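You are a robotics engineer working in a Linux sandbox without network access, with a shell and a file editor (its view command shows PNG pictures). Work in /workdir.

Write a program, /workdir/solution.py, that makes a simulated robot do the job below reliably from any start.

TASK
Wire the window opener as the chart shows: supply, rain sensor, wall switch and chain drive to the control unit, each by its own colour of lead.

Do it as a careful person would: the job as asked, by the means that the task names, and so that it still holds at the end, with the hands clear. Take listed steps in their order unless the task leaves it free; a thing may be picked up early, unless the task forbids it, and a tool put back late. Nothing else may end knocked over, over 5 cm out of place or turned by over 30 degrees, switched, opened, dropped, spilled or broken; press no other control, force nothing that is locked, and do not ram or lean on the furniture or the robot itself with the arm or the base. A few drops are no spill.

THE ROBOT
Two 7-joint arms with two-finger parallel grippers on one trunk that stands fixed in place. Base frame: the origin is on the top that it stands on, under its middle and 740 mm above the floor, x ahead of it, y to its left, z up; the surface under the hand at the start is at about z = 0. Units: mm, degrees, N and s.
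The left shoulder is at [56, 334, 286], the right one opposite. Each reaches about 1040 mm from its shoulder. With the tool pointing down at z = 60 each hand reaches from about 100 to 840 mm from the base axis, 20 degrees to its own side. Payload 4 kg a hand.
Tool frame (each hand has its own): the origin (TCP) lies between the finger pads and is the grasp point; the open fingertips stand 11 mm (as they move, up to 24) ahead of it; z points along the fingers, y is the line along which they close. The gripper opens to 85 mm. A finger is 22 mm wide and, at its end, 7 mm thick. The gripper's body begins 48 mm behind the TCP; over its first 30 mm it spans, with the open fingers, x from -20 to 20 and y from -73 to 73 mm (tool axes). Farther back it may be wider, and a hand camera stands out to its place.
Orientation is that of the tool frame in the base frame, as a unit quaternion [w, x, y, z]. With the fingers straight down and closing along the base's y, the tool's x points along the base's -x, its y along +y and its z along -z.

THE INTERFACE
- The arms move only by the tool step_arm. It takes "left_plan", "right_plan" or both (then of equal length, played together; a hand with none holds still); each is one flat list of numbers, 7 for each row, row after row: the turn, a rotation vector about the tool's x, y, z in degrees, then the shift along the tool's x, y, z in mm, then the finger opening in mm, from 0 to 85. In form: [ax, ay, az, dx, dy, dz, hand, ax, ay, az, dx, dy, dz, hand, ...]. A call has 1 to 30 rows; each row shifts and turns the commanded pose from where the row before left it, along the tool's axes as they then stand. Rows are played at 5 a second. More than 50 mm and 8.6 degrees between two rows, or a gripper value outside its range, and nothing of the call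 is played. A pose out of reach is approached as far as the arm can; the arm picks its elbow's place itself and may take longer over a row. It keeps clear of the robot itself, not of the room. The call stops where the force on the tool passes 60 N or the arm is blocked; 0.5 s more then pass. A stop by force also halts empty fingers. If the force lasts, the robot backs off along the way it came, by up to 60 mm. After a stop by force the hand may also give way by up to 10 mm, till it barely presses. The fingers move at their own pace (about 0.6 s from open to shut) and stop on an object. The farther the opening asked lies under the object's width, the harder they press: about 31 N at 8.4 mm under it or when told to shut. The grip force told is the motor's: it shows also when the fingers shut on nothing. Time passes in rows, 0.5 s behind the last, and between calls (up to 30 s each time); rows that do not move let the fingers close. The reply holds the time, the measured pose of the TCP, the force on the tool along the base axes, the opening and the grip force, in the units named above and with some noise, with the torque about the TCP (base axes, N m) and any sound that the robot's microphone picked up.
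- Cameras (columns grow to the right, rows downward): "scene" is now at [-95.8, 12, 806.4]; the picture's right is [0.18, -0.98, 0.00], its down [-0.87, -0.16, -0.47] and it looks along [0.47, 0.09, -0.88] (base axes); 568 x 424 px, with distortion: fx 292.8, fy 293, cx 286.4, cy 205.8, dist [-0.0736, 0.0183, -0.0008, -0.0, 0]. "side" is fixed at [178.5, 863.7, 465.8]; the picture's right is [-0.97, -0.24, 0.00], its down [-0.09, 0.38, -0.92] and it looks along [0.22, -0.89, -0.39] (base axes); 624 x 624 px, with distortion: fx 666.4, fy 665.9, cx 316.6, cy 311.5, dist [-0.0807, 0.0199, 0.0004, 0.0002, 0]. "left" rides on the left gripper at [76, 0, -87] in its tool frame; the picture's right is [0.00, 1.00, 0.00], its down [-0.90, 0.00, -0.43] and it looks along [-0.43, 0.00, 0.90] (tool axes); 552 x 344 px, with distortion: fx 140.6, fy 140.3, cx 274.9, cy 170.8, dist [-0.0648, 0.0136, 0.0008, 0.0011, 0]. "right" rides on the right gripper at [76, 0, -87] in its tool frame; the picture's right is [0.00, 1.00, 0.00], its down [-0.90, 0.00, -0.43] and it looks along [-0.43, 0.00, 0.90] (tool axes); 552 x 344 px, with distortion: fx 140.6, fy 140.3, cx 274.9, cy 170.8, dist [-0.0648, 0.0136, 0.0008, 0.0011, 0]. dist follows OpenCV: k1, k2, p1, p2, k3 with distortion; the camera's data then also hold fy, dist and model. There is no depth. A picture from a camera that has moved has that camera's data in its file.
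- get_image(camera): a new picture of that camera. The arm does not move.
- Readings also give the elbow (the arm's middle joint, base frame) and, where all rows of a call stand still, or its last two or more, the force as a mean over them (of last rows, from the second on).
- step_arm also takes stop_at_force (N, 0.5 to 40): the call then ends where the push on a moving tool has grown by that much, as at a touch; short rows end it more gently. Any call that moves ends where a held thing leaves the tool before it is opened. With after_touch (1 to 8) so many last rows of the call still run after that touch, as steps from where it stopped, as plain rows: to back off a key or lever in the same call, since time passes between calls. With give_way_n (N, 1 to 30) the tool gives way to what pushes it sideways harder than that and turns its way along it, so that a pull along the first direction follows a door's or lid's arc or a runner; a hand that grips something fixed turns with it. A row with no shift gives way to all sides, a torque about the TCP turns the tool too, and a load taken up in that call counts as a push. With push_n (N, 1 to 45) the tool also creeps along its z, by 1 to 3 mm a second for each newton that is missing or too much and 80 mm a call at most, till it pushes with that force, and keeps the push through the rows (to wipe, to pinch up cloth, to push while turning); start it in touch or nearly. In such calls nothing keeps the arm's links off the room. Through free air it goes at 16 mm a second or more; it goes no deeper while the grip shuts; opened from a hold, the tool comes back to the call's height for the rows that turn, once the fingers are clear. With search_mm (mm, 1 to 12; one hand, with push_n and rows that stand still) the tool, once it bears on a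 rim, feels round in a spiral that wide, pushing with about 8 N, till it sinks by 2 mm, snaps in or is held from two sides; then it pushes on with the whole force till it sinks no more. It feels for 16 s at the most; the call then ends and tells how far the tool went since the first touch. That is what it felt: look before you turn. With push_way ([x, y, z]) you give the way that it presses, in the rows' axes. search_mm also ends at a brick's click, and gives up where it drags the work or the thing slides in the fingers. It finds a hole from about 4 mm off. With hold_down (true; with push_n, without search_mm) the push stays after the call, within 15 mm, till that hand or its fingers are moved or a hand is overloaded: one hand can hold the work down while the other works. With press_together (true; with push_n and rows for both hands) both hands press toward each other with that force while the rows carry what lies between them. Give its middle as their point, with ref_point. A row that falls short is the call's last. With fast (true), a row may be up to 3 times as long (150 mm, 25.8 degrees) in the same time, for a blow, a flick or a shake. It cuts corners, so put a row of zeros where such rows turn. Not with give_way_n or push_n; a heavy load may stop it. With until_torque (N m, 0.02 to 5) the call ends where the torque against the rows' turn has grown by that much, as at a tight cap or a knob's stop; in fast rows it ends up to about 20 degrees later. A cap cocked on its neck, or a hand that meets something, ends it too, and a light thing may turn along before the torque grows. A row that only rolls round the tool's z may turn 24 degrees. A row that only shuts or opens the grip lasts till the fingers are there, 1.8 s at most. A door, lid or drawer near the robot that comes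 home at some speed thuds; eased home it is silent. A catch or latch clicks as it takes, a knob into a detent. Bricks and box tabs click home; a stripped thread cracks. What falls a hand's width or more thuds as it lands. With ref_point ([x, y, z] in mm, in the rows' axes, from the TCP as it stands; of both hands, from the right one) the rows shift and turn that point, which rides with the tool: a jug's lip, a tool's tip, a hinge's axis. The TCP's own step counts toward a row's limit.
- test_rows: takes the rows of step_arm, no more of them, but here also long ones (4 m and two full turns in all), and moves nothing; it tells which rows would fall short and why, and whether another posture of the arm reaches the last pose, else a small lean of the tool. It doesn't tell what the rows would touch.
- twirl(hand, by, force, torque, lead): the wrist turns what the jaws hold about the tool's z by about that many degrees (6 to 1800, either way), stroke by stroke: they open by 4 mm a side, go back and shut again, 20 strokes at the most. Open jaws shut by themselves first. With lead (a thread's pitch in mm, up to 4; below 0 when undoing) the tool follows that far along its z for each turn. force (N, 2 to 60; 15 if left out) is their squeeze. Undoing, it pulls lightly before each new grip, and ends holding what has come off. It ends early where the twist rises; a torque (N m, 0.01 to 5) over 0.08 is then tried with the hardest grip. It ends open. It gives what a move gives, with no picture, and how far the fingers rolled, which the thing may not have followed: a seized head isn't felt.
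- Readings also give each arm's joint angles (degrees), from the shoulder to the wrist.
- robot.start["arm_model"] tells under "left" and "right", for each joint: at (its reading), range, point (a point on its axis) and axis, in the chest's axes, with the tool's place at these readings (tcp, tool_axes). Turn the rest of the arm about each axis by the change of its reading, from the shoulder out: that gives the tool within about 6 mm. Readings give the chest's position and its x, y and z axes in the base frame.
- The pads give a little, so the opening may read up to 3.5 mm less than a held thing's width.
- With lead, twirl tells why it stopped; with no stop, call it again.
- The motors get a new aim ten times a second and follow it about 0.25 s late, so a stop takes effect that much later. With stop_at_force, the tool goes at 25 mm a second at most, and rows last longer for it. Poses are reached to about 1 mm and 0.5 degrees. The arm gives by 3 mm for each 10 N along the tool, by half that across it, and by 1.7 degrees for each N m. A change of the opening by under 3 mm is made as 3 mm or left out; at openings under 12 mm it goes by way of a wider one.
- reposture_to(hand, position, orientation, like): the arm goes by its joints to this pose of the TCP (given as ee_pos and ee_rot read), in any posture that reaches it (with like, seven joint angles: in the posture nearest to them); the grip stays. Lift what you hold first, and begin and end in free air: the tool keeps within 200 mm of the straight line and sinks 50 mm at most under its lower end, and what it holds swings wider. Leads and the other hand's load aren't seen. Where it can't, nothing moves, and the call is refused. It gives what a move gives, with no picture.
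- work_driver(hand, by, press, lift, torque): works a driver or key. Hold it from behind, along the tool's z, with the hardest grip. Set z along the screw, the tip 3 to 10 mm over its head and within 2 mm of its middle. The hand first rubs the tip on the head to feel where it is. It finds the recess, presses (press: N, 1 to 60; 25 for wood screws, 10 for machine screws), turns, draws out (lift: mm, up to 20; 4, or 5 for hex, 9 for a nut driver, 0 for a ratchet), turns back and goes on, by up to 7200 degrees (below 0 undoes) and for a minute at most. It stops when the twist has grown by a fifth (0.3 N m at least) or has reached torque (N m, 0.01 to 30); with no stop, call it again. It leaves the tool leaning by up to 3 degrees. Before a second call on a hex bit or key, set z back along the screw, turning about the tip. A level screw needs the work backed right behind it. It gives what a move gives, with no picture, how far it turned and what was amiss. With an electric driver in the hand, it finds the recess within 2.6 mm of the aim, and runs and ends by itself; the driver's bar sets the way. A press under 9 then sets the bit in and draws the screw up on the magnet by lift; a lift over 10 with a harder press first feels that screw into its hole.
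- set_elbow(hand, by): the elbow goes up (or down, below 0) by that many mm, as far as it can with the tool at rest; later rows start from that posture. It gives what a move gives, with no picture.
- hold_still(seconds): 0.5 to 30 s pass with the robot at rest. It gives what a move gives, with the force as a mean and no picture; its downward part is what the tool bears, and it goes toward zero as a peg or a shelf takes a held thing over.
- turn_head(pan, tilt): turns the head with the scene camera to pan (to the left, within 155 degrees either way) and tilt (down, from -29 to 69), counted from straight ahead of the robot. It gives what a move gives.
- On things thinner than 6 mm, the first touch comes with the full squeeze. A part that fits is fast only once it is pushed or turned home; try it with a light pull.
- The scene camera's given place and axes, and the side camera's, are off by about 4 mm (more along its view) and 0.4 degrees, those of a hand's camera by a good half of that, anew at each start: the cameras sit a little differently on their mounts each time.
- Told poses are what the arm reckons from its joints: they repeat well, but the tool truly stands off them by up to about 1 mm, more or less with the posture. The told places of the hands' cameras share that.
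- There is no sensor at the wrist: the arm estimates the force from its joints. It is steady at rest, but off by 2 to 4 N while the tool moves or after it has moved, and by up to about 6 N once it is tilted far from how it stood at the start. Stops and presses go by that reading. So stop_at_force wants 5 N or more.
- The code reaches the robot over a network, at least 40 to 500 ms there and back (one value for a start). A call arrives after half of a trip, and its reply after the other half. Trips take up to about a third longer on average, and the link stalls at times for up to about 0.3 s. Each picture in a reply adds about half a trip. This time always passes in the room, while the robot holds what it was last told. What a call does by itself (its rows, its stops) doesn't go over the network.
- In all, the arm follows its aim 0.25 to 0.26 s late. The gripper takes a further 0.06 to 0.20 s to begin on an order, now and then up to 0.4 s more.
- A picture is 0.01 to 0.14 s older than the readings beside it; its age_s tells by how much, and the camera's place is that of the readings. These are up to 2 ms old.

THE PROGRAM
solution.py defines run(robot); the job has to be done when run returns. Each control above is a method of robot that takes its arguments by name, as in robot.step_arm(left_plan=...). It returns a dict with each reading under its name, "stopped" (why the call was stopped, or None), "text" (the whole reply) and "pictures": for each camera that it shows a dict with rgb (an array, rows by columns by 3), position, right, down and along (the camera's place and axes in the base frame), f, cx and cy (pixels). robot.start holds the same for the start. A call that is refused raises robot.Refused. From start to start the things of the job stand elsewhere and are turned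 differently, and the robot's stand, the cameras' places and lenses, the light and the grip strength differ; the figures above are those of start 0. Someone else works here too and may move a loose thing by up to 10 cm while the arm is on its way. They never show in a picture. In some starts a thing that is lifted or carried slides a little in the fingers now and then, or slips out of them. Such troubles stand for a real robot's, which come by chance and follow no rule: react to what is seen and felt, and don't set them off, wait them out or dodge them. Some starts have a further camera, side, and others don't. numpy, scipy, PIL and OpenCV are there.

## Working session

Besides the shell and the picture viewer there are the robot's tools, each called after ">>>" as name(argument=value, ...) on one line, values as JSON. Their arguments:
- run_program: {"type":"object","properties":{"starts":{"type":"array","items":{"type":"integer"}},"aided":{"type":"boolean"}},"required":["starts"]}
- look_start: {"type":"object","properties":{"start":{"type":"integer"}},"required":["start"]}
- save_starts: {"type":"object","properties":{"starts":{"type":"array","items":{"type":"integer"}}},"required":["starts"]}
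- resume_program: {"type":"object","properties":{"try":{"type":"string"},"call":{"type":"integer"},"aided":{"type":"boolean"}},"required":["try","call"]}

Start 0 reads:
t: 0.0
left_ee_pos: [459.2, 290.4, 317.1]
left_ee_rot: [0.0, 0.0, 1.0, 0.0]
left_ft_force: [0.0, 0.0, 0.0]
left_ft_torque: [0.0, 0.0, 0.0]
left_finger_gap: 85.1
left_gripper_force: 0.1
left_joint angles: [-42.2, 30.7, -77.0, 88.2, 29.9, 84.9, 144.3]
left_elbow: [208.0, 478.0, 651.0]
right_ee_pos: [443.4, -121.6, 278.8]
right_ee_rot: [0.001, 0.0, 1.0, 0.0]
right_ft_force: [0.0, 0.0, 0.0]
right_ft_torque: [0.0, 0.0, 0.0]
right_finger_gap: 85.1
right_gripper_force: 0.1
right_joint angles: [3.5, 23.0, -36.4, 87.8, 14.1, 73.7, 138.4]
right_elbow: [220.9, -327.2, 675.0]
chest position: [0.0, 0.0, 285.9]
chest axes: [[1.0, 0.0, 0.0], [0.0, 1.0, 0.0], [0.0, 0.0, 1.0]]
head pan, tilt: [10.5, 61.6]
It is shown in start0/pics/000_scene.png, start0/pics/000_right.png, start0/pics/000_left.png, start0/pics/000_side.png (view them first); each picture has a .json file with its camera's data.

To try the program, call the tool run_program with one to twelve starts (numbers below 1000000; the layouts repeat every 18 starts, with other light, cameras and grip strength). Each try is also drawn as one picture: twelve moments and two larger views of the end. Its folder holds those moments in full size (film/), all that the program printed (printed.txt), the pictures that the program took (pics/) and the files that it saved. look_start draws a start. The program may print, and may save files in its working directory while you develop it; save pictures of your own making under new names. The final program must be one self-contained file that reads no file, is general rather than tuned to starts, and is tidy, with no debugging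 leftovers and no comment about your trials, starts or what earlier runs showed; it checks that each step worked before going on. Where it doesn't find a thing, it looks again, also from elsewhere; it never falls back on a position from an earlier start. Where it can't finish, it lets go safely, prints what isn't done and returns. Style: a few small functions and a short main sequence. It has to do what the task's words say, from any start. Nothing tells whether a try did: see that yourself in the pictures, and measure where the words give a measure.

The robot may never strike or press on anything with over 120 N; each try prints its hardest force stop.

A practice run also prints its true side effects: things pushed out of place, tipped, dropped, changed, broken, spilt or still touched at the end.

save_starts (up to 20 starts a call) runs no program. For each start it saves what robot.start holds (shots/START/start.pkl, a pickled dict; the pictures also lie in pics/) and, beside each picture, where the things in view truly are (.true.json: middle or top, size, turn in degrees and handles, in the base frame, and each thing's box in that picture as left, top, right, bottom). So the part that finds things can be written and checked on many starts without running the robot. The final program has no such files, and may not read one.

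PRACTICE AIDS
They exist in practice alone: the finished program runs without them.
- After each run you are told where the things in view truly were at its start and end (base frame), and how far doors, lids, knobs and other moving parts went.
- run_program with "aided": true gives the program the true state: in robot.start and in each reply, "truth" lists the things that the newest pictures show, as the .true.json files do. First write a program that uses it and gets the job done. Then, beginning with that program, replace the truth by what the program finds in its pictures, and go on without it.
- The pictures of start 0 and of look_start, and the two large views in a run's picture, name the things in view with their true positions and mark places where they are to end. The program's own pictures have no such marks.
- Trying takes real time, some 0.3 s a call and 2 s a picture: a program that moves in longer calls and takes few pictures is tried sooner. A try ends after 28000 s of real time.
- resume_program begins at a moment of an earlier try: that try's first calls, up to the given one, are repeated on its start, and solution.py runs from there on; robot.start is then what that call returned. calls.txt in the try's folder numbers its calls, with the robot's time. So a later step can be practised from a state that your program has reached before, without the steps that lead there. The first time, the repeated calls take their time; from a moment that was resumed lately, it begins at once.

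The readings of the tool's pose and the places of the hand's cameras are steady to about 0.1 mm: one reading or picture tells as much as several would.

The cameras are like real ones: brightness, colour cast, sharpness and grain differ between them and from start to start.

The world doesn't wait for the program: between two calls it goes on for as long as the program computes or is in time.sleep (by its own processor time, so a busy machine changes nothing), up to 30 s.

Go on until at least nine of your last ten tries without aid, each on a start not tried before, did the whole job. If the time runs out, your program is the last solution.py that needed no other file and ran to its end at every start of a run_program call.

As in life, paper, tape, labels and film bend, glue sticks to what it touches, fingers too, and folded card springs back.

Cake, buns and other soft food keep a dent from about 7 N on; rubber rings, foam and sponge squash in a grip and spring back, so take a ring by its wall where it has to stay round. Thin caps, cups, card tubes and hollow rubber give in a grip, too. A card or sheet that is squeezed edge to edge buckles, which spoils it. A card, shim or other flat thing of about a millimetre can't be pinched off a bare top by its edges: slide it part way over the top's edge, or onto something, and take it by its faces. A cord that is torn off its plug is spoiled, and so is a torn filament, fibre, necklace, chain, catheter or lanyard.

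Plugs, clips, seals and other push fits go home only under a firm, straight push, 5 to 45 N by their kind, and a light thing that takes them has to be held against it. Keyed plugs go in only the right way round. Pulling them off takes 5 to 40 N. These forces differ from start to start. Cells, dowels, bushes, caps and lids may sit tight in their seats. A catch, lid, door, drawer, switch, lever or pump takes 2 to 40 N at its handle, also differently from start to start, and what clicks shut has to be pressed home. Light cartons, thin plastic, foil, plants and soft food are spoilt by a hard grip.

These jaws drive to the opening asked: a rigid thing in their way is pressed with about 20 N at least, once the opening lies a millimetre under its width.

```bash
cd /workdir; ls -laR . | head -50; cat start0/pics/*.json; nproc; free -g; python3 -c "import cv2, scipy, numpy; print(cv2.__version__, scipy.__version__, numpy.__version__)"
```

```text
.:
total 16
drwxr-xr-x  4 agent agent 4096 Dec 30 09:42 .
drwxr-xr-x 22 root  root  4096 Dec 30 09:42 ..
drwxr-xr-x  2 agent agent 4096 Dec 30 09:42 pics
drwxr-xr-x  3 agent agent 4096 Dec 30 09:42 start0

./pics:
total 8
drwxr-xr-x 2 agent agent 4096 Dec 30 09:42 .
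drwxr-xr-x 4 agent agent 4096 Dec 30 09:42 ..

./start0:
total 12
drwxr-xr-x 3 agent agent 4096 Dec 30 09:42 .
drwxr-xr-x 4 agent agent 4096 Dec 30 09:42 ..
drwxr-xr-x 2 agent agent 4096 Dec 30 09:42 pics

./start0/pics:
total 1424
drwxr-xr-x 2 agent agent   4096 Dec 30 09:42 .
drwxr-xr-x 3 agent agent   4096 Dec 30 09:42 ..
-rw-r--r-- 1 agent agent    270 Jan  1  1970 000_left.json
-rw-r--r-- 1 agent agent 256212 Jan  1  1970 000_left.png
-rw-r--r-- 1 agent agent    268 Jan  1  1970 000_right.json
-rw-r--r-- 1 agent agent 255409 Jan  1  1970 000_right.png
-rw-r--r-- 1 agent agent    271 Jan  1  1970 000_scene.json
-rw-r--r-- 1 agent agent 369182 Jan  1  1970 000_scene.png
-rw-r--r-- 1 agent agent    274 Jan  1  1970 000_side.json
-rw-r--r-- 1 agent agent 543187 Jan  1  1970 000_side.png
{"position": [383.9, 290.1, 404.3], "right": [-0.0004, 1.0, -0.0003], "down": [0.9023, 0.0005, 0.431], "along": [0.431, -0.0001, -0.9023], "f": 140.6, "cx": 274.9, "cy": 170.8, "fy": 140.3, "dist": [-0.0648, 0.0136, 0.0008, 0.0011, 0], "model": "radial", "age_s": 0.029}{"position": [367.8, -121.8, 365.1], "right": [-0.0012, 1.0, 0.0003], "down": [0.9014, 0.001, 0.433], "along": [0.433, 0.0007, -0.9014], "f": 140.6, "cx": 274.9, "cy": 170.8, "fy": 140.3, "dist": [-0.0648, 0.0136, 0.0008, 0.0011, 0], "model": "radial", "age_s": 0.032}{"position": [-95.8, 12.0, 806.4], "right": [0.1824, -0.9832, 0.0], "down": [-0.8653, -0.1605, -0.4749], "along": [0.4669, 0.0866, -0.8801], "f": 292.8, "cx": 286.4, "cy": 205.8, "fy": 293.0, "dist": [-0.0736, 0.0183, -0.0008, -0.0, 0], "model": "radial", "age_s": 0.042}{"position": [178.5, 863.7, 465.8], "right": [-0.9708, -0.2399, 0.0], "down": [-0.0932, 0.3772, -0.9214], "along": [0.2211, -0.8945, -0.3885], "f": 666.4, "cx": 316.6, "cy": 311.5, "fy": 665.9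, "dist": [-0.0807, 0.0199, 0.0004, 0.0002, 0], "model": "radial", "age_s": 0.045}2
               total        used        free      shared  buff/cache   available
Mem:               3           0           3           0           0           3
Swap:              0           0           0
4.12.0 1.16.1 2.3.5
```

View /workdir/start0/pics/000_scene.png

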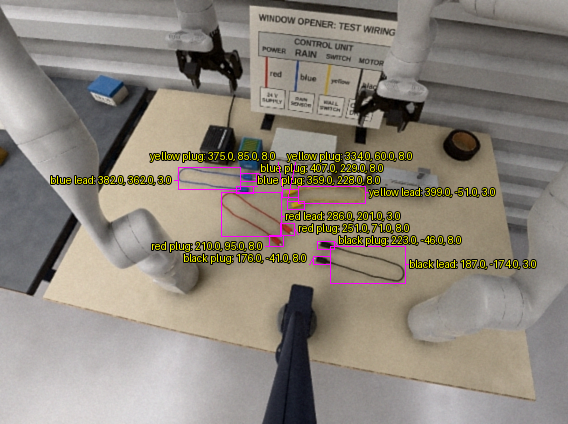

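View /workdir/start0/pics/000_right.png

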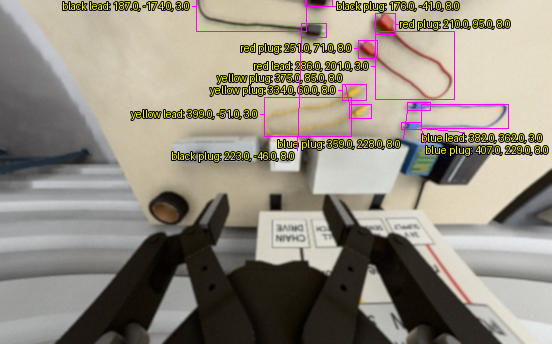

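View /workdir/start0/pics/000_left.png

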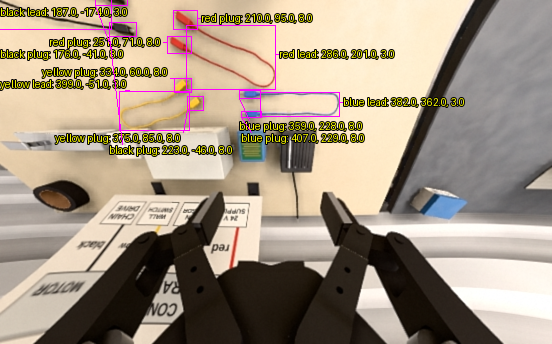

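View /workdir/start0/pics/000_side.png

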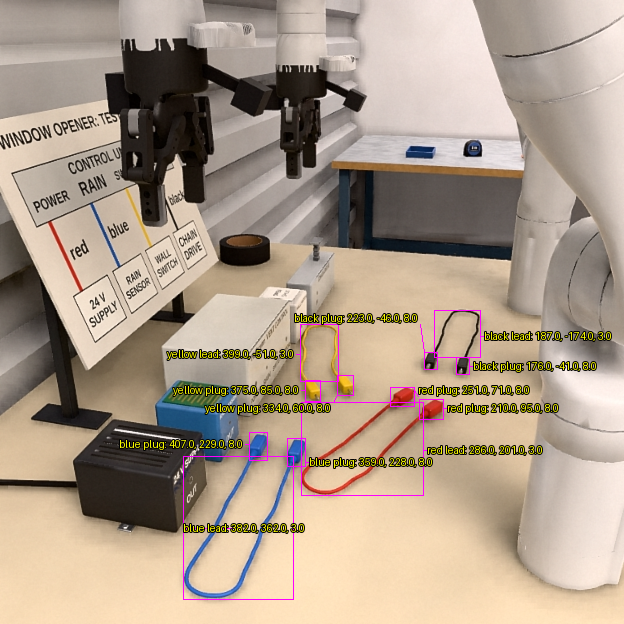

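>>> save_starts(starts=[0,1,2,3,4,5,6,7,8,9,10,11,12,13,14,15,16,17])

```text
shots/0: start.pkl, pics/000_scene.true.json, pics/000_right.true.json, pics/000_left.true.json, pics/000_side.true.json
shots/1: start.pkl, pics/000_scene.true.json, pics/000_right.true.json, pics/000_left.true.json, pics/000_side.true.json
shots/2: start.pkl, pics/000_scene.true.json, pics/000_right.true.json, pics/000_left.true.json, pics/000_side.true.json
shots/3: start.pkl, pics/000_scene.true.json, pics/000_right.true.json, pics/000_left.true.json, pics/000_side.true.json
shots/4: start.pkl, pics/000_scene.true.json, pics/000_right.true.json, pics/000_left.true.json, pics/000_side.true.json
shots/5: start.pkl, pics/000_scene.true.json, pics/000_right.true.json, pics/000_left.true.json, pics/000_side.true.json
shots/6: start.pkl, pics/000_scene.true.json, pics/000_right.true.json, pics/000_left.true.json, pics/000_side.true.json
shots/7: start.pkl, pics/000_scene.true.json, pics/000_right.true.json, pics/000_left.true.json, pics/000_side.true.json
shots/8: start.pkl, pics/000_scene.true.json, pics/000_right.true.json, pics/000_left.true.json, pics/000_side.true.json
shots/9: start.pkl, pics/000_scene.true.json, pics/000_right.true.json, pics/000_left.true.json, pics/000_side.true.json
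shots/10: start.pkl, pics/000_scene.true.json, pics/000_right.true.json, pics/000_left.true.json, pics/000_side.true.json
shots/11: start.pkl, pics/000_scene.true.json, pics/000_right.true.json, pics/000_left.true.json, pics/000_side.true.json
shots/12: start.pkl, pics/000_scene.true.json, pics/000_right.true.json, pics/000_left.true.json, pics/000_side.true.json
shots/13: start.pkl, pics/000_scene.true.json, pics/000_right.true.json, pics/000_left.true.json, pics/000_side.true.json
shots/14: start.pkl, pics/000_scene.true.json, pics/000_right.true.json, pics/000_left.true.json, pics/000_side.true.json
shots/15: start.pkl, pics/000_scene.true.json, pics/000_right.true.json, pics/000_left.true.json, pics/000_side.true.json
shots/16: start.pkl, pics/000_scene.true.json, pics/000_right.true.json, pics/000_left.true.json, pics/000_side.true.json
shots/17: start.pkl, pics/000_scene.true.json, pics/000_right.true.json, pics/000_left.true.json, pics/000_side.true.json
```

```bash
cd /workdir; ls shots/0 shots/0/pics; cat shots/0/pics/000_scene.true.json; echo; cat shots/0/pics/000_side.true.json; python3 -c "
import pickle
d=pickle.load(open('shots/0/start.pkl','rb'))
for k,v in d.items():
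    if k=='pictures':
        for c,p in v.items(): print(c,{a:(b.shape if a=='rgb' else b) for a,b in p.items()})
    else: print(k,v)
"
```

```text
shots/0:
pics
start.pkl

shots/0/pics:
000_left.json
000_left.png
000_left.true.json
000_right.json
000_right.png
000_right.true.json
000_scene.json
000_scene.png
000_scene.true.json
000_side.json
000_side.png
000_side.true.json
{"time_s": 0.0, "things": [{"name": "red lead", "centre": [286.0, 201.0, 3.0], "corners": [[309.0, 291.0, 2.0], [221.0, 115.0, 8.0], [263.0, 91.0, 8.0], [339.0, 275.0, 2.0]], "top_z": 8.0, "box": [221, 192, 281, 236]}, {"name": "red plug", "centre": [210.0, 95.0, 8.0], "size": [15.0, 15.0, 50.0], "yaw": 67.0, "tilt": 90, "foot_top_z": [0.0, 15.0], "box": [269, 235, 283, 246]}, {"name": "red plug", "centre": [251.0, 71.0, 8.0], "size": [15.0, 15.0, 50.0], "yaw": 65.0, "tilt": 90, "foot_top_z": [0.0, 15.0], "box": [280, 223, 294, 235]}, {"name": "blue lead", "centre": [382.0, 362.0, 3.0], "corners": [[401.0, 454.0, 2.0], [363.0, 454.0, 2.0], [359.0, 253.0, 8.0], [407.0, 254.0, 8.0]], "top_z": 8.0, "box": [178, 167, 240, 189]}, {"name": "blue plug", "centre": [359.0, 228.0, 8.0], "size": [15.0, 15.0, 54.0], "yaw": -72.0, "tilt": 90, "foot_top_z": [0.0, 15.0], "box": [236, 186, 253, 193]}, {"name": "blue plug", "centre": [407.0, 229.0, 8.0], "size": [15.0, 15.0, 54.0], "yaw": -99.0, "tilt": 90, "foot_top_z": [0.0, 15.0], "box": [240, 173, 256, 181]}, {"name": "yellow lead", "centre": [399.0, -51.0, 3.0], "corners": [[388.0, 64.0, 8.0], [347.0, 39.0, 8.0], [399.0, -144.0, 2.0], [433.0, -137.0, 2.0]], "top_z": 8.0, "box": [298, 186, 365, 203]}, {"name": "yellow plug", "centre": [334.0, 60.0, 8.0], "size": [15.0, 15.0, 54.0], "yaw": -76.0, "tilt": 90, "foot_top_z": [0.0, 15.0], "box": [287, 201, 304, 209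]}, {"name": "yellow plug", "centre": [375.0, 85.0, 8.0], "size": [15.0, 15.0, 54.0], "yaw": 30.0, "tilt": 90, "foot_top_z": [0.0, 15.0], "box": [282, 189, 298, 197]}, {"name": "black lead", "centre": [187.0, -174.0, 3.0], "corners": [[173.0, -64.0, 8.0], [160.0, -263.0, 2.0], [196.0, -266.0, 2.0], [221.0, -69.0, 8.0]], "top_z": 8.0, "box": [330, 246, 405, 283]}, {"name": "black plug", "centre": [176.0, -41.0, 8.0], "size": [15.0, 15.0, 50.0], "yaw": -116.0, "tilt": 90, "foot_top_z": [0.0, 15.0], "box": [313, 256, 330, 264]}, {"name": "black plug", "centre": [223.0, -46.0, 8.0], "size": [15.0, 15.0, 50.0], "yaw": -93.0, "tilt": 90, "foot_top_z": [0.0, 15.0], "box": [317, 241, 334, 249]}]}
{"time_s": 0.0, "things": [{"name": "red lead", "centre": [286.0, 201.0, 3.0], "corners": [[309.0, 291.0, 2.0], [221.0, 115.0, 8.0], [263.0, 91.0, 8.0], [339.0, 275.0, 2.0]], "top_z": 8.0, "box": [301, 402, 423, 495]}, {"name": "red plug", "centre": [210.0, 95.0, 8.0], "size": [15.0, 15.0, 50.0], "yaw": 67.0, "tilt": 90, "foot_top_z": [0.0, 15.0], "box": [419, 399, 443, 419]}, {"name": "red plug", "centre": [251.0, 71.0, 8.0], "size": [15.0, 15.0, 50.0], "yaw": 65.0, "tilt": 90, "foot_top_z": [0.0, 15.0], "box": [390, 387, 414, 406]}, {"name": "blue lead", "centre": [382.0, 362.0, 3.0], "corners": [[401.0, 454.0, 2.0], [363.0, 454.0, 2.0], [359.0, 253.0, 8.0], [407.0, 254.0, 8.0]], "top_z": 8.0, "box": [183, 456, 293, 599]}, {"name": "blue plug", "centre": [359.0, 228.0, 8.0], "size": [15.0, 15.0, 54.0], "yaw": -72.0, "tilt": 90, "foot_top_z": [0.0, 15.0], "box": [287, 438, 305, 466]}, {"name": "blue plug", "centre": [407.0, 229.0, 8.0], "size": [15.0, 15.0, 54.0], "yaw": -99.0, "tilt": 90, "foot_top_z": [0.0, 15.0], "box": [249, 432, 267, 460]}, {"name": "yellow lead", "centre": [399.0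, -51.0, 3.0], "corners": [[388.0, 64.0, 8.0], [347.0, 39.0, 8.0], [399.0, -144.0, 2.0], [433.0, -137.0, 2.0]], "top_z": 8.0, "box": [300, 324, 338, 381]}, {"name": "yellow plug", "centre": [334.0, 60.0, 8.0], "size": [15.0, 15.0, 54.0], "yaw": -76.0, "tilt": 90, "foot_top_z": [0.0, 15.0], "box": [337, 375, 353, 395]}, {"name": "yellow plug", "centre": [375.0, 85.0, 8.0], "size": [15.0, 15.0, 54.0], "yaw": 30.0, "tilt": 90, "foot_top_z": [0.0, 15.0], "box": [305, 380, 320, 401]}, {"name": "black lead", "centre": [187.0, -174.0, 3.0], "corners": [[173.0, -64.0, 8.0], [160.0, -263.0, 2.0], [196.0, -266.0, 2.0], [221.0, -69.0, 8.0]], "top_z": 8.0, "box": [434, 310, 480, 357]}, {"name": "black plug", "centre": [176.0, -41.0, 8.0], "size": [15.0, 15.0, 50.0], "yaw": -116.0, "tilt": 90, "foot_top_z": [0.0, 15.0], "box": [456, 357, 469, 374]}, {"name": "black plug", "centre": [223.0, -46.0, 8.0], "size": [15.0, 15.0, 50.0], "yaw": -93.0, "tilt": 90, "foot_top_z": [0.0, 15.0], "box": [424, 352, 437, 369]}]}stopped None
text t: 0.0
left_ee_pos: [459.2, 290.4, 317.1]
left_ee_rot: [0.0, 0.0, 1.0, 0.0]
left_ft_force: [0.0, 0.0, 0.0]
left_ft_torque: [0.0, 0.0, 0.0]
left_finger_gap: 85.1
left_gripper_force: 0.1
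left_joint angles: [-42.2, 30.7, -77.0, 88.2, 29.9, 84.9, 144.3]
left_elbow: [208.0, 478.0, 651.0]
right_ee_pos: [443.4, -121.6, 278.8]
right_ee_rot: [0.001, 0.0, 1.0, 0.0]
right_ft_force: [0.0, 0.0, 0.0]
right_ft_torque: [0.0, 0.0, 0.0]
right_finger_gap: 85.1
right_gripper_force: 0.1
right_joint angles: [3.5, 23.0, -36.4, 87.8, 14.1, 73.7, 138.4]
right_elbow: [220.9, -327.2, 675.0]
chest position: [0.0, 0.0, 285.9]
chest axes: [[1.0, 0.0, 0.0], [0.0, 1.0, 0.0], [0.0, 0.0, 1.0]]
head pan, tilt: [10.5, 61.6]
t 0.0
left_ee_pos [459.2, 290.4, 317.1]
left_ee_rot [0.0, 0.0, 1.0, 0.0]
left_ft_force [0.0, 0.0, 0.0]
left_ft_torque [0.0, 0.0, 0.0]
left_finger_gap 85.1
left_gripper_force 0.1
left_joint angles [-42.2, 30.7, -77.0, 88.2, 29.9, 84.9, 144.3]
left_elbow [208.0, 478.0, 651.0]
right_ee_pos [443.4, -121.6, 278.8]
right_ee_rot [0.001, 0.0, 1.0, 0.0]
right_ft_force [0.0, 0.0, 0.0]
right_ft_torque [0.0, 0.0, 0.0]
right_finger_gap 85.1
right_gripper_force 0.1
right_joint angles [3.5, 23.0, -36.4, 87.8, 14.1, 73.7, 138.4]
right_elbow [220.9, -327.2, 675.0]
chest position [0.0, 0.0, 285.9]
chest axes [[1.0, 0.0, 0.0], [0.0, 1.0, 0.0], [0.0, 0.0, 1.0]]
head pan, tilt [10.5, 61.6]
scene {'position': array([-95.8,  12. , 806.4]), 'right': array([ 0.1824, -0.9832,  0.    ]), 'down': array([-0.8653, -0.1605, -0.4749]), 'along': array([ 0.4669,  0.0866, -0.8801]), 'f': 292.8, 'cx': 286.4, 'cy': 205.8, 'fy': 293.0, 'dist': array([-0.0736,  0.0183, -0.0008, -0.    ,  0.    ]), 'model': 'radial', 'age_s': 0.042, 'rgb': (424, 568, 3)}
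right {'position': array([ 367.8, -121.8,  365.1]), 'right': array([-1.2e-03,  1.0e+00,  3.0e-04]), 'down': array([0.9014, 0.001 , 0.433 ]), 'along': array([ 4.330e-01,  7.000e-04, -9.014e-01]), 'f': 140.6, 'cx': 274.9, 'cy': 170.8, 'fy': 140.3, 'dist': array([-0.0648,  0.0136,  0.0008,  0.0011,  0.    ]), 'model': 'radial', 'age_s': 0.032, 'rgb': (344, 552, 3)}
left {'position': array([383.9, 290.1, 404.3]), 'right': array([-4.e-04,  1.e+00, -3.e-04]), 'down': array([9.023e-01, 5.000e-04, 4.310e-01]), 'along': array([ 4.310e-01, -1.000e-04, -9.023e-01]), 'f': 140.6, 'cx': 274.9, 'cy': 170.8, 'fy': 140.3, 'dist': array([-0.0648,  0.0136,  0.0008,  0.0011,  0.    ]), 'model': 'radial', 'age_s': 0.029, 'rgb': (344, 552, 3)}
side {'position': array([178.5, 863.7, 465.8]), 'right': array([-0.9708, -0.2399,  0.    ]), 'down': array([-0.0932,  0.3772, -0.9214]), 'along': array([ 0.2211, -0.8945, -0.3885]), 'f': 666.4, 'cx': 316.6, 'cy': 311.5, 'fy': 665.9, 'dist': array([-0.0807,  0.0199,  0.0004,  0.0002,  0.    ]), 'model': 'radial', 'age_s': 0.045, 'rgb': (624, 624, 3)}
arm_model {'left': {'at': [-42.15, 30.66, -76.98, 88.2, 29.89, 84.94, 144.34], 'range': [[-175.0, 175.0], [-126.0, 126.0], [-175.0, 175.0], [2.0, 145.0], [-175.0, 175.0], [-117.0, 117.0], [-175.0, 175.0]], 'point': [[60.0, 330.0, -128.3], [56.4, 334.0, 0.0], [131.7, 410.7, 181.0], [208.2, 478.1, 365.1], [373.8, 352.3, 350.0], [459.4, 290.6, 340.7], [459.3, 290.3, 173.2]], 'axis': [[0.0, 0.0, -1.0], [-0.6711, 0.7413, 0.0], [0.3781, 0.3423, 0.8602], [0.4701, 0.7295, -0.4969], [0.8091, -0.5811, -0.0878], [0.5834, 0.8122, -0.0006], [-0.0001, -0.0006, -1.0]], 'slides': [False, False, False, False, False, False, False], 'tcp': [459.3, 290.3, 31.2], 'tool_axes': [[-1.0, 0.0005, 0.0001], [0.0005, 1.0, -0.0006], [-0.0001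, -0.0006, -1.0]]}, 'right': {'at': [3.45, 22.99, -36.37, 87.83, 14.06, 73.69, 138.43], 'range': [[-175.0, 175.0], [-126.0, 126.0], [-175.0, 175.0], [2.0, 145.0], [-175.0, 175.0], [-117.0, 117.0], [-175.0, 175.0]], 'point': [[60.0, -330.0, -128.3], [60.3, -335.4, 0.0], [142.7, -336.8, 193.7], [221.0, -326.9, 388.9], [366.9, -189.2, 332.1], [442.9, -121.6, 302.5], [443.2, -121.5, 135.1]], 'axis': [[0.0, 0.0, 1.0], [-0.0602, 0.9982, 0.0], [-0.3898, -0.0235, -0.9206], [-0.5934, 0.7709, 0.2316], [-0.7185, -0.637, 0.2793], [-0.6637, 0.748, -0.0016], [-0.0022, 0.0002, 1.0]], 'slides': [False, False, False, False, False, False, False], 'tcp': [443.5, -121.6, -7.0], 'tool_axes': [[-1.0, -0.0003, -0.0022], [-0.0003, 1.0, -0.0002], [0.0022, -0.0002, -1.0]]}}
```

```bash
cd /workdir; mkdir -p tmp; cat > tmp/mont.py <<'E'
import pickle, numpy as np, cv2, sys
def load(i): return pickle.load(open(f'/workdir/shots/{i}/start.pkl','rb'))
for g in range(3):
    ims=[]
    for i in range(g*6,g*6+6):
        d=load(i); p=d['pictures']['scene']
        print(i,{c:q['rgb'].shape[:2]+(q['f'],) for c,q in d['pictures'].items()},p['position'],d['chest position'],d['head pan, tilt'], d['left_ee_pos'],d['right_ee_pos'])
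        im=cv2.resize(p['rgb'],(640,480),interpolation=cv2.INTER_CUBIC).copy()
        cv2.putText(im,str(i),(5,25),0,1,(255,0,0),2)
        ims.append(im)
    m=np.vstack([np.hstack(ims[:3]),np.hstack(ims[3:])])
    cv2.imwrite(f'/workdir/tmp/m{g}.png',m[...,::-1])
E
python3 tmp/mont.py
```

```text
0 {'scene': (424, 568, 292.8), 'right': (344, 552, 140.6), 'left': (344, 552, 140.6), 'side': (624, 624, 666.4)} [-95.8  12.  806.4] [0.0, 0.0, 285.9] [10.5, 61.6] [459.2, 290.4, 317.1] [443.4, -121.6, 278.8]
1 {'scene': (424, 568, 280.0), 'right': (344, 552, 140.6), 'left': (344, 552, 140.6), 'side': (624, 624, 733.1)} [-93.1   5.3 808.2] [0.1, -0.0, 285.8] [4.5, 60.1] [430.9, 407.7, 355.8] [375.1, -26.5, 341.4]
2 {'scene': (424, 568, 249.3), 'right': (344, 552, 140.6), 'left': (344, 552, 140.6), 'side': (624, 624, 531.0)} [-93.2  -1.7 807.8] [-0.2, 0.1, 285.8] [-1.5, 60.4] [498.5, 216.1, 293.9] [410.3, -208.6, 362.2]
3 {'scene': (424, 568, 254.2), 'right': (344, 552, 140.6), 'left': (344, 552, 140.6), 'side': (624, 624, 743.7)} [-93.4  -3.7 807.7] [-0.0, -0.1, 285.9] [-3.3, 60.5] [357.8, 115.1, 361.5] [436.5, -144.6, 329.9]
4 {'scene': (424, 568, 316.7), 'right': (344, 552, 140.6), 'left': (344, 552, 140.6), 'side': (624, 624, 722.3)} [-94.6   1.8 806.5] [0.1, -0.1, 285.8] [1.6, 61.6] [365.5, 86.1, 376.5] [411.3, -205.3, 336.8]
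5 {'scene': (424, 568, 289.9), 'right': (344, 552, 140.6), 'left': (344, 552, 140.6), 'side': (624, 624, 757.7)} [-85.6 -29.3 824.3] [-0.2, 0.0, 285.8] [-21.5, 47.6] [437.1, 142.8, 322.4] [429.2, -163.4, 321.0]
6 {'scene': (424, 568, 256.9), 'right': (344, 552, 140.6), 'left': (344, 552, 140.6), 'side': (624, 624, 599.4)} [-95.8  -3.1 805.4] [0.1, 0.1, 285.8] [-2.8, 62.5] [368.8, 75.5, 375.1] [424.1, -339.2, 281.3]
7 {'scene': (424, 568, 319.2), 'right': (344, 552, 140.6), 'left': (344, 552, 140.6), 'side': (624, 624, 737.9)} [-92.3  -8.1 809.2] [0.1, -0.0, 285.8] [-6.8, 59.2] [433.9, 152.3, 290.8] [424.4, -178.0, 363.6]
8 {'scene': (424, 568, 253.4), 'right': (344, 552, 140.6), 'left': (344, 552, 140.6), 'side': (624, 624, 528.3)} [-91.7   1.5 809.3] [-0.1, -0.2, 285.7] [1.3, 59.1] [407.7, 213.3, 349.2] [435.5, -147.9, 343.6]
9 {'scene': (424, 568, 273.1), 'right': (344, 552, 140.6), 'left': (344, 552, 140.6), 'side': (624, 624, 555.9)} [-101.8   -1.4  800.3] [0.1, -0.0, 285.8] [-1.4, 67.3] [485.8, 243.9, 278.2] [439.4, -135.2, 317.1]
10 {'scene': (424, 568, 256.0), 'right': (344, 552, 140.6), 'left': (344, 552, 140.6), 'side': (624, 624, 751.6)} [-9.490e+01  4.000e-01  8.062e+02] [0.0, 0.1, 285.8] [0.3, 61.9] [433.0, 154.8, 351.9] [421.2, -185.0, 345.6]
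11 {'scene': (424, 568, 264.2), 'right': (344, 552, 140.6), 'left': (344, 552, 140.6), 'side': (624, 624, 763.6)} [-93.8   2.7 807.3] [-0.1, 0.1, 285.9] [2.4, 60.8] [426.1, 173.0, 324.5] [480.7, -253.7, 323.4]
12 {'scene': (424, 568, 310.5), 'right': (344, 552, 140.6), 'left': (344, 552, 140.6), 'side': (624, 624, 555.6)} [-92.3   1.4 808.7] [0.3, 0.1, 285.8] [1.1, 59.7] [415.1, 198.1, 297.7] [431.9, -157.8, 346.0]
13 {'scene': (424, 568, 308.6), 'right': (344, 552, 140.6), 'left': (344, 552, 140.6), 'side': (624, 624, 763.6)} [-98.    1.9 803.4] [0.2, -0.2, 285.6] [1.8, 64.3] [417.4, 192.3, 323.0] [430.3, -161.3, 284.6]
14 {'scene': (424, 568, 256.5), 'right': (344, 552, 140.6), 'left': (344, 552, 140.6), 'side': (624, 624, 607.9)} [-89.3  18.9 814.8] [-0.0, -0.1, 285.7] [14.9, 54.7] [434.2, 150.6, 306.3] [500.4, -211.8, 280.3]
15 {'scene': (424, 568, 257.2), 'right': (344, 552, 140.6), 'left': (344, 552, 140.6), 'side': (624, 624, 568.2)} [-9.290e+01  2.000e-01  8.081e+02] [0.0, 0.0, 285.8] [0.1, 60.1] [372.4, 269.9, 378.6] [453.5, -75.4, 341.5]
16 {'scene': (424, 568, 239.8), 'right': (344, 552, 140.6), 'left': (344, 552, 140.6), 'side': (624, 624, 566.8)} [-91.6  -2.2 809.5] [0.0, 0.1, 286.0] [-1.9, 59.0] [413.7, 201.7, 337.7] [353.0, -130.1, 379.1]
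17 {'scene': (424, 568, 251.9), 'right': (344, 552, 140.6), 'left': (344, 552, 140.6), 'side': (624, 624, 763.6)} [-84.7 -11.  818.5] [-0.2, -0.0, 285.9] [-8.4, 51.8] [445.0, 312.3, 323.8] [371.9, -56.6, 310.7]
```

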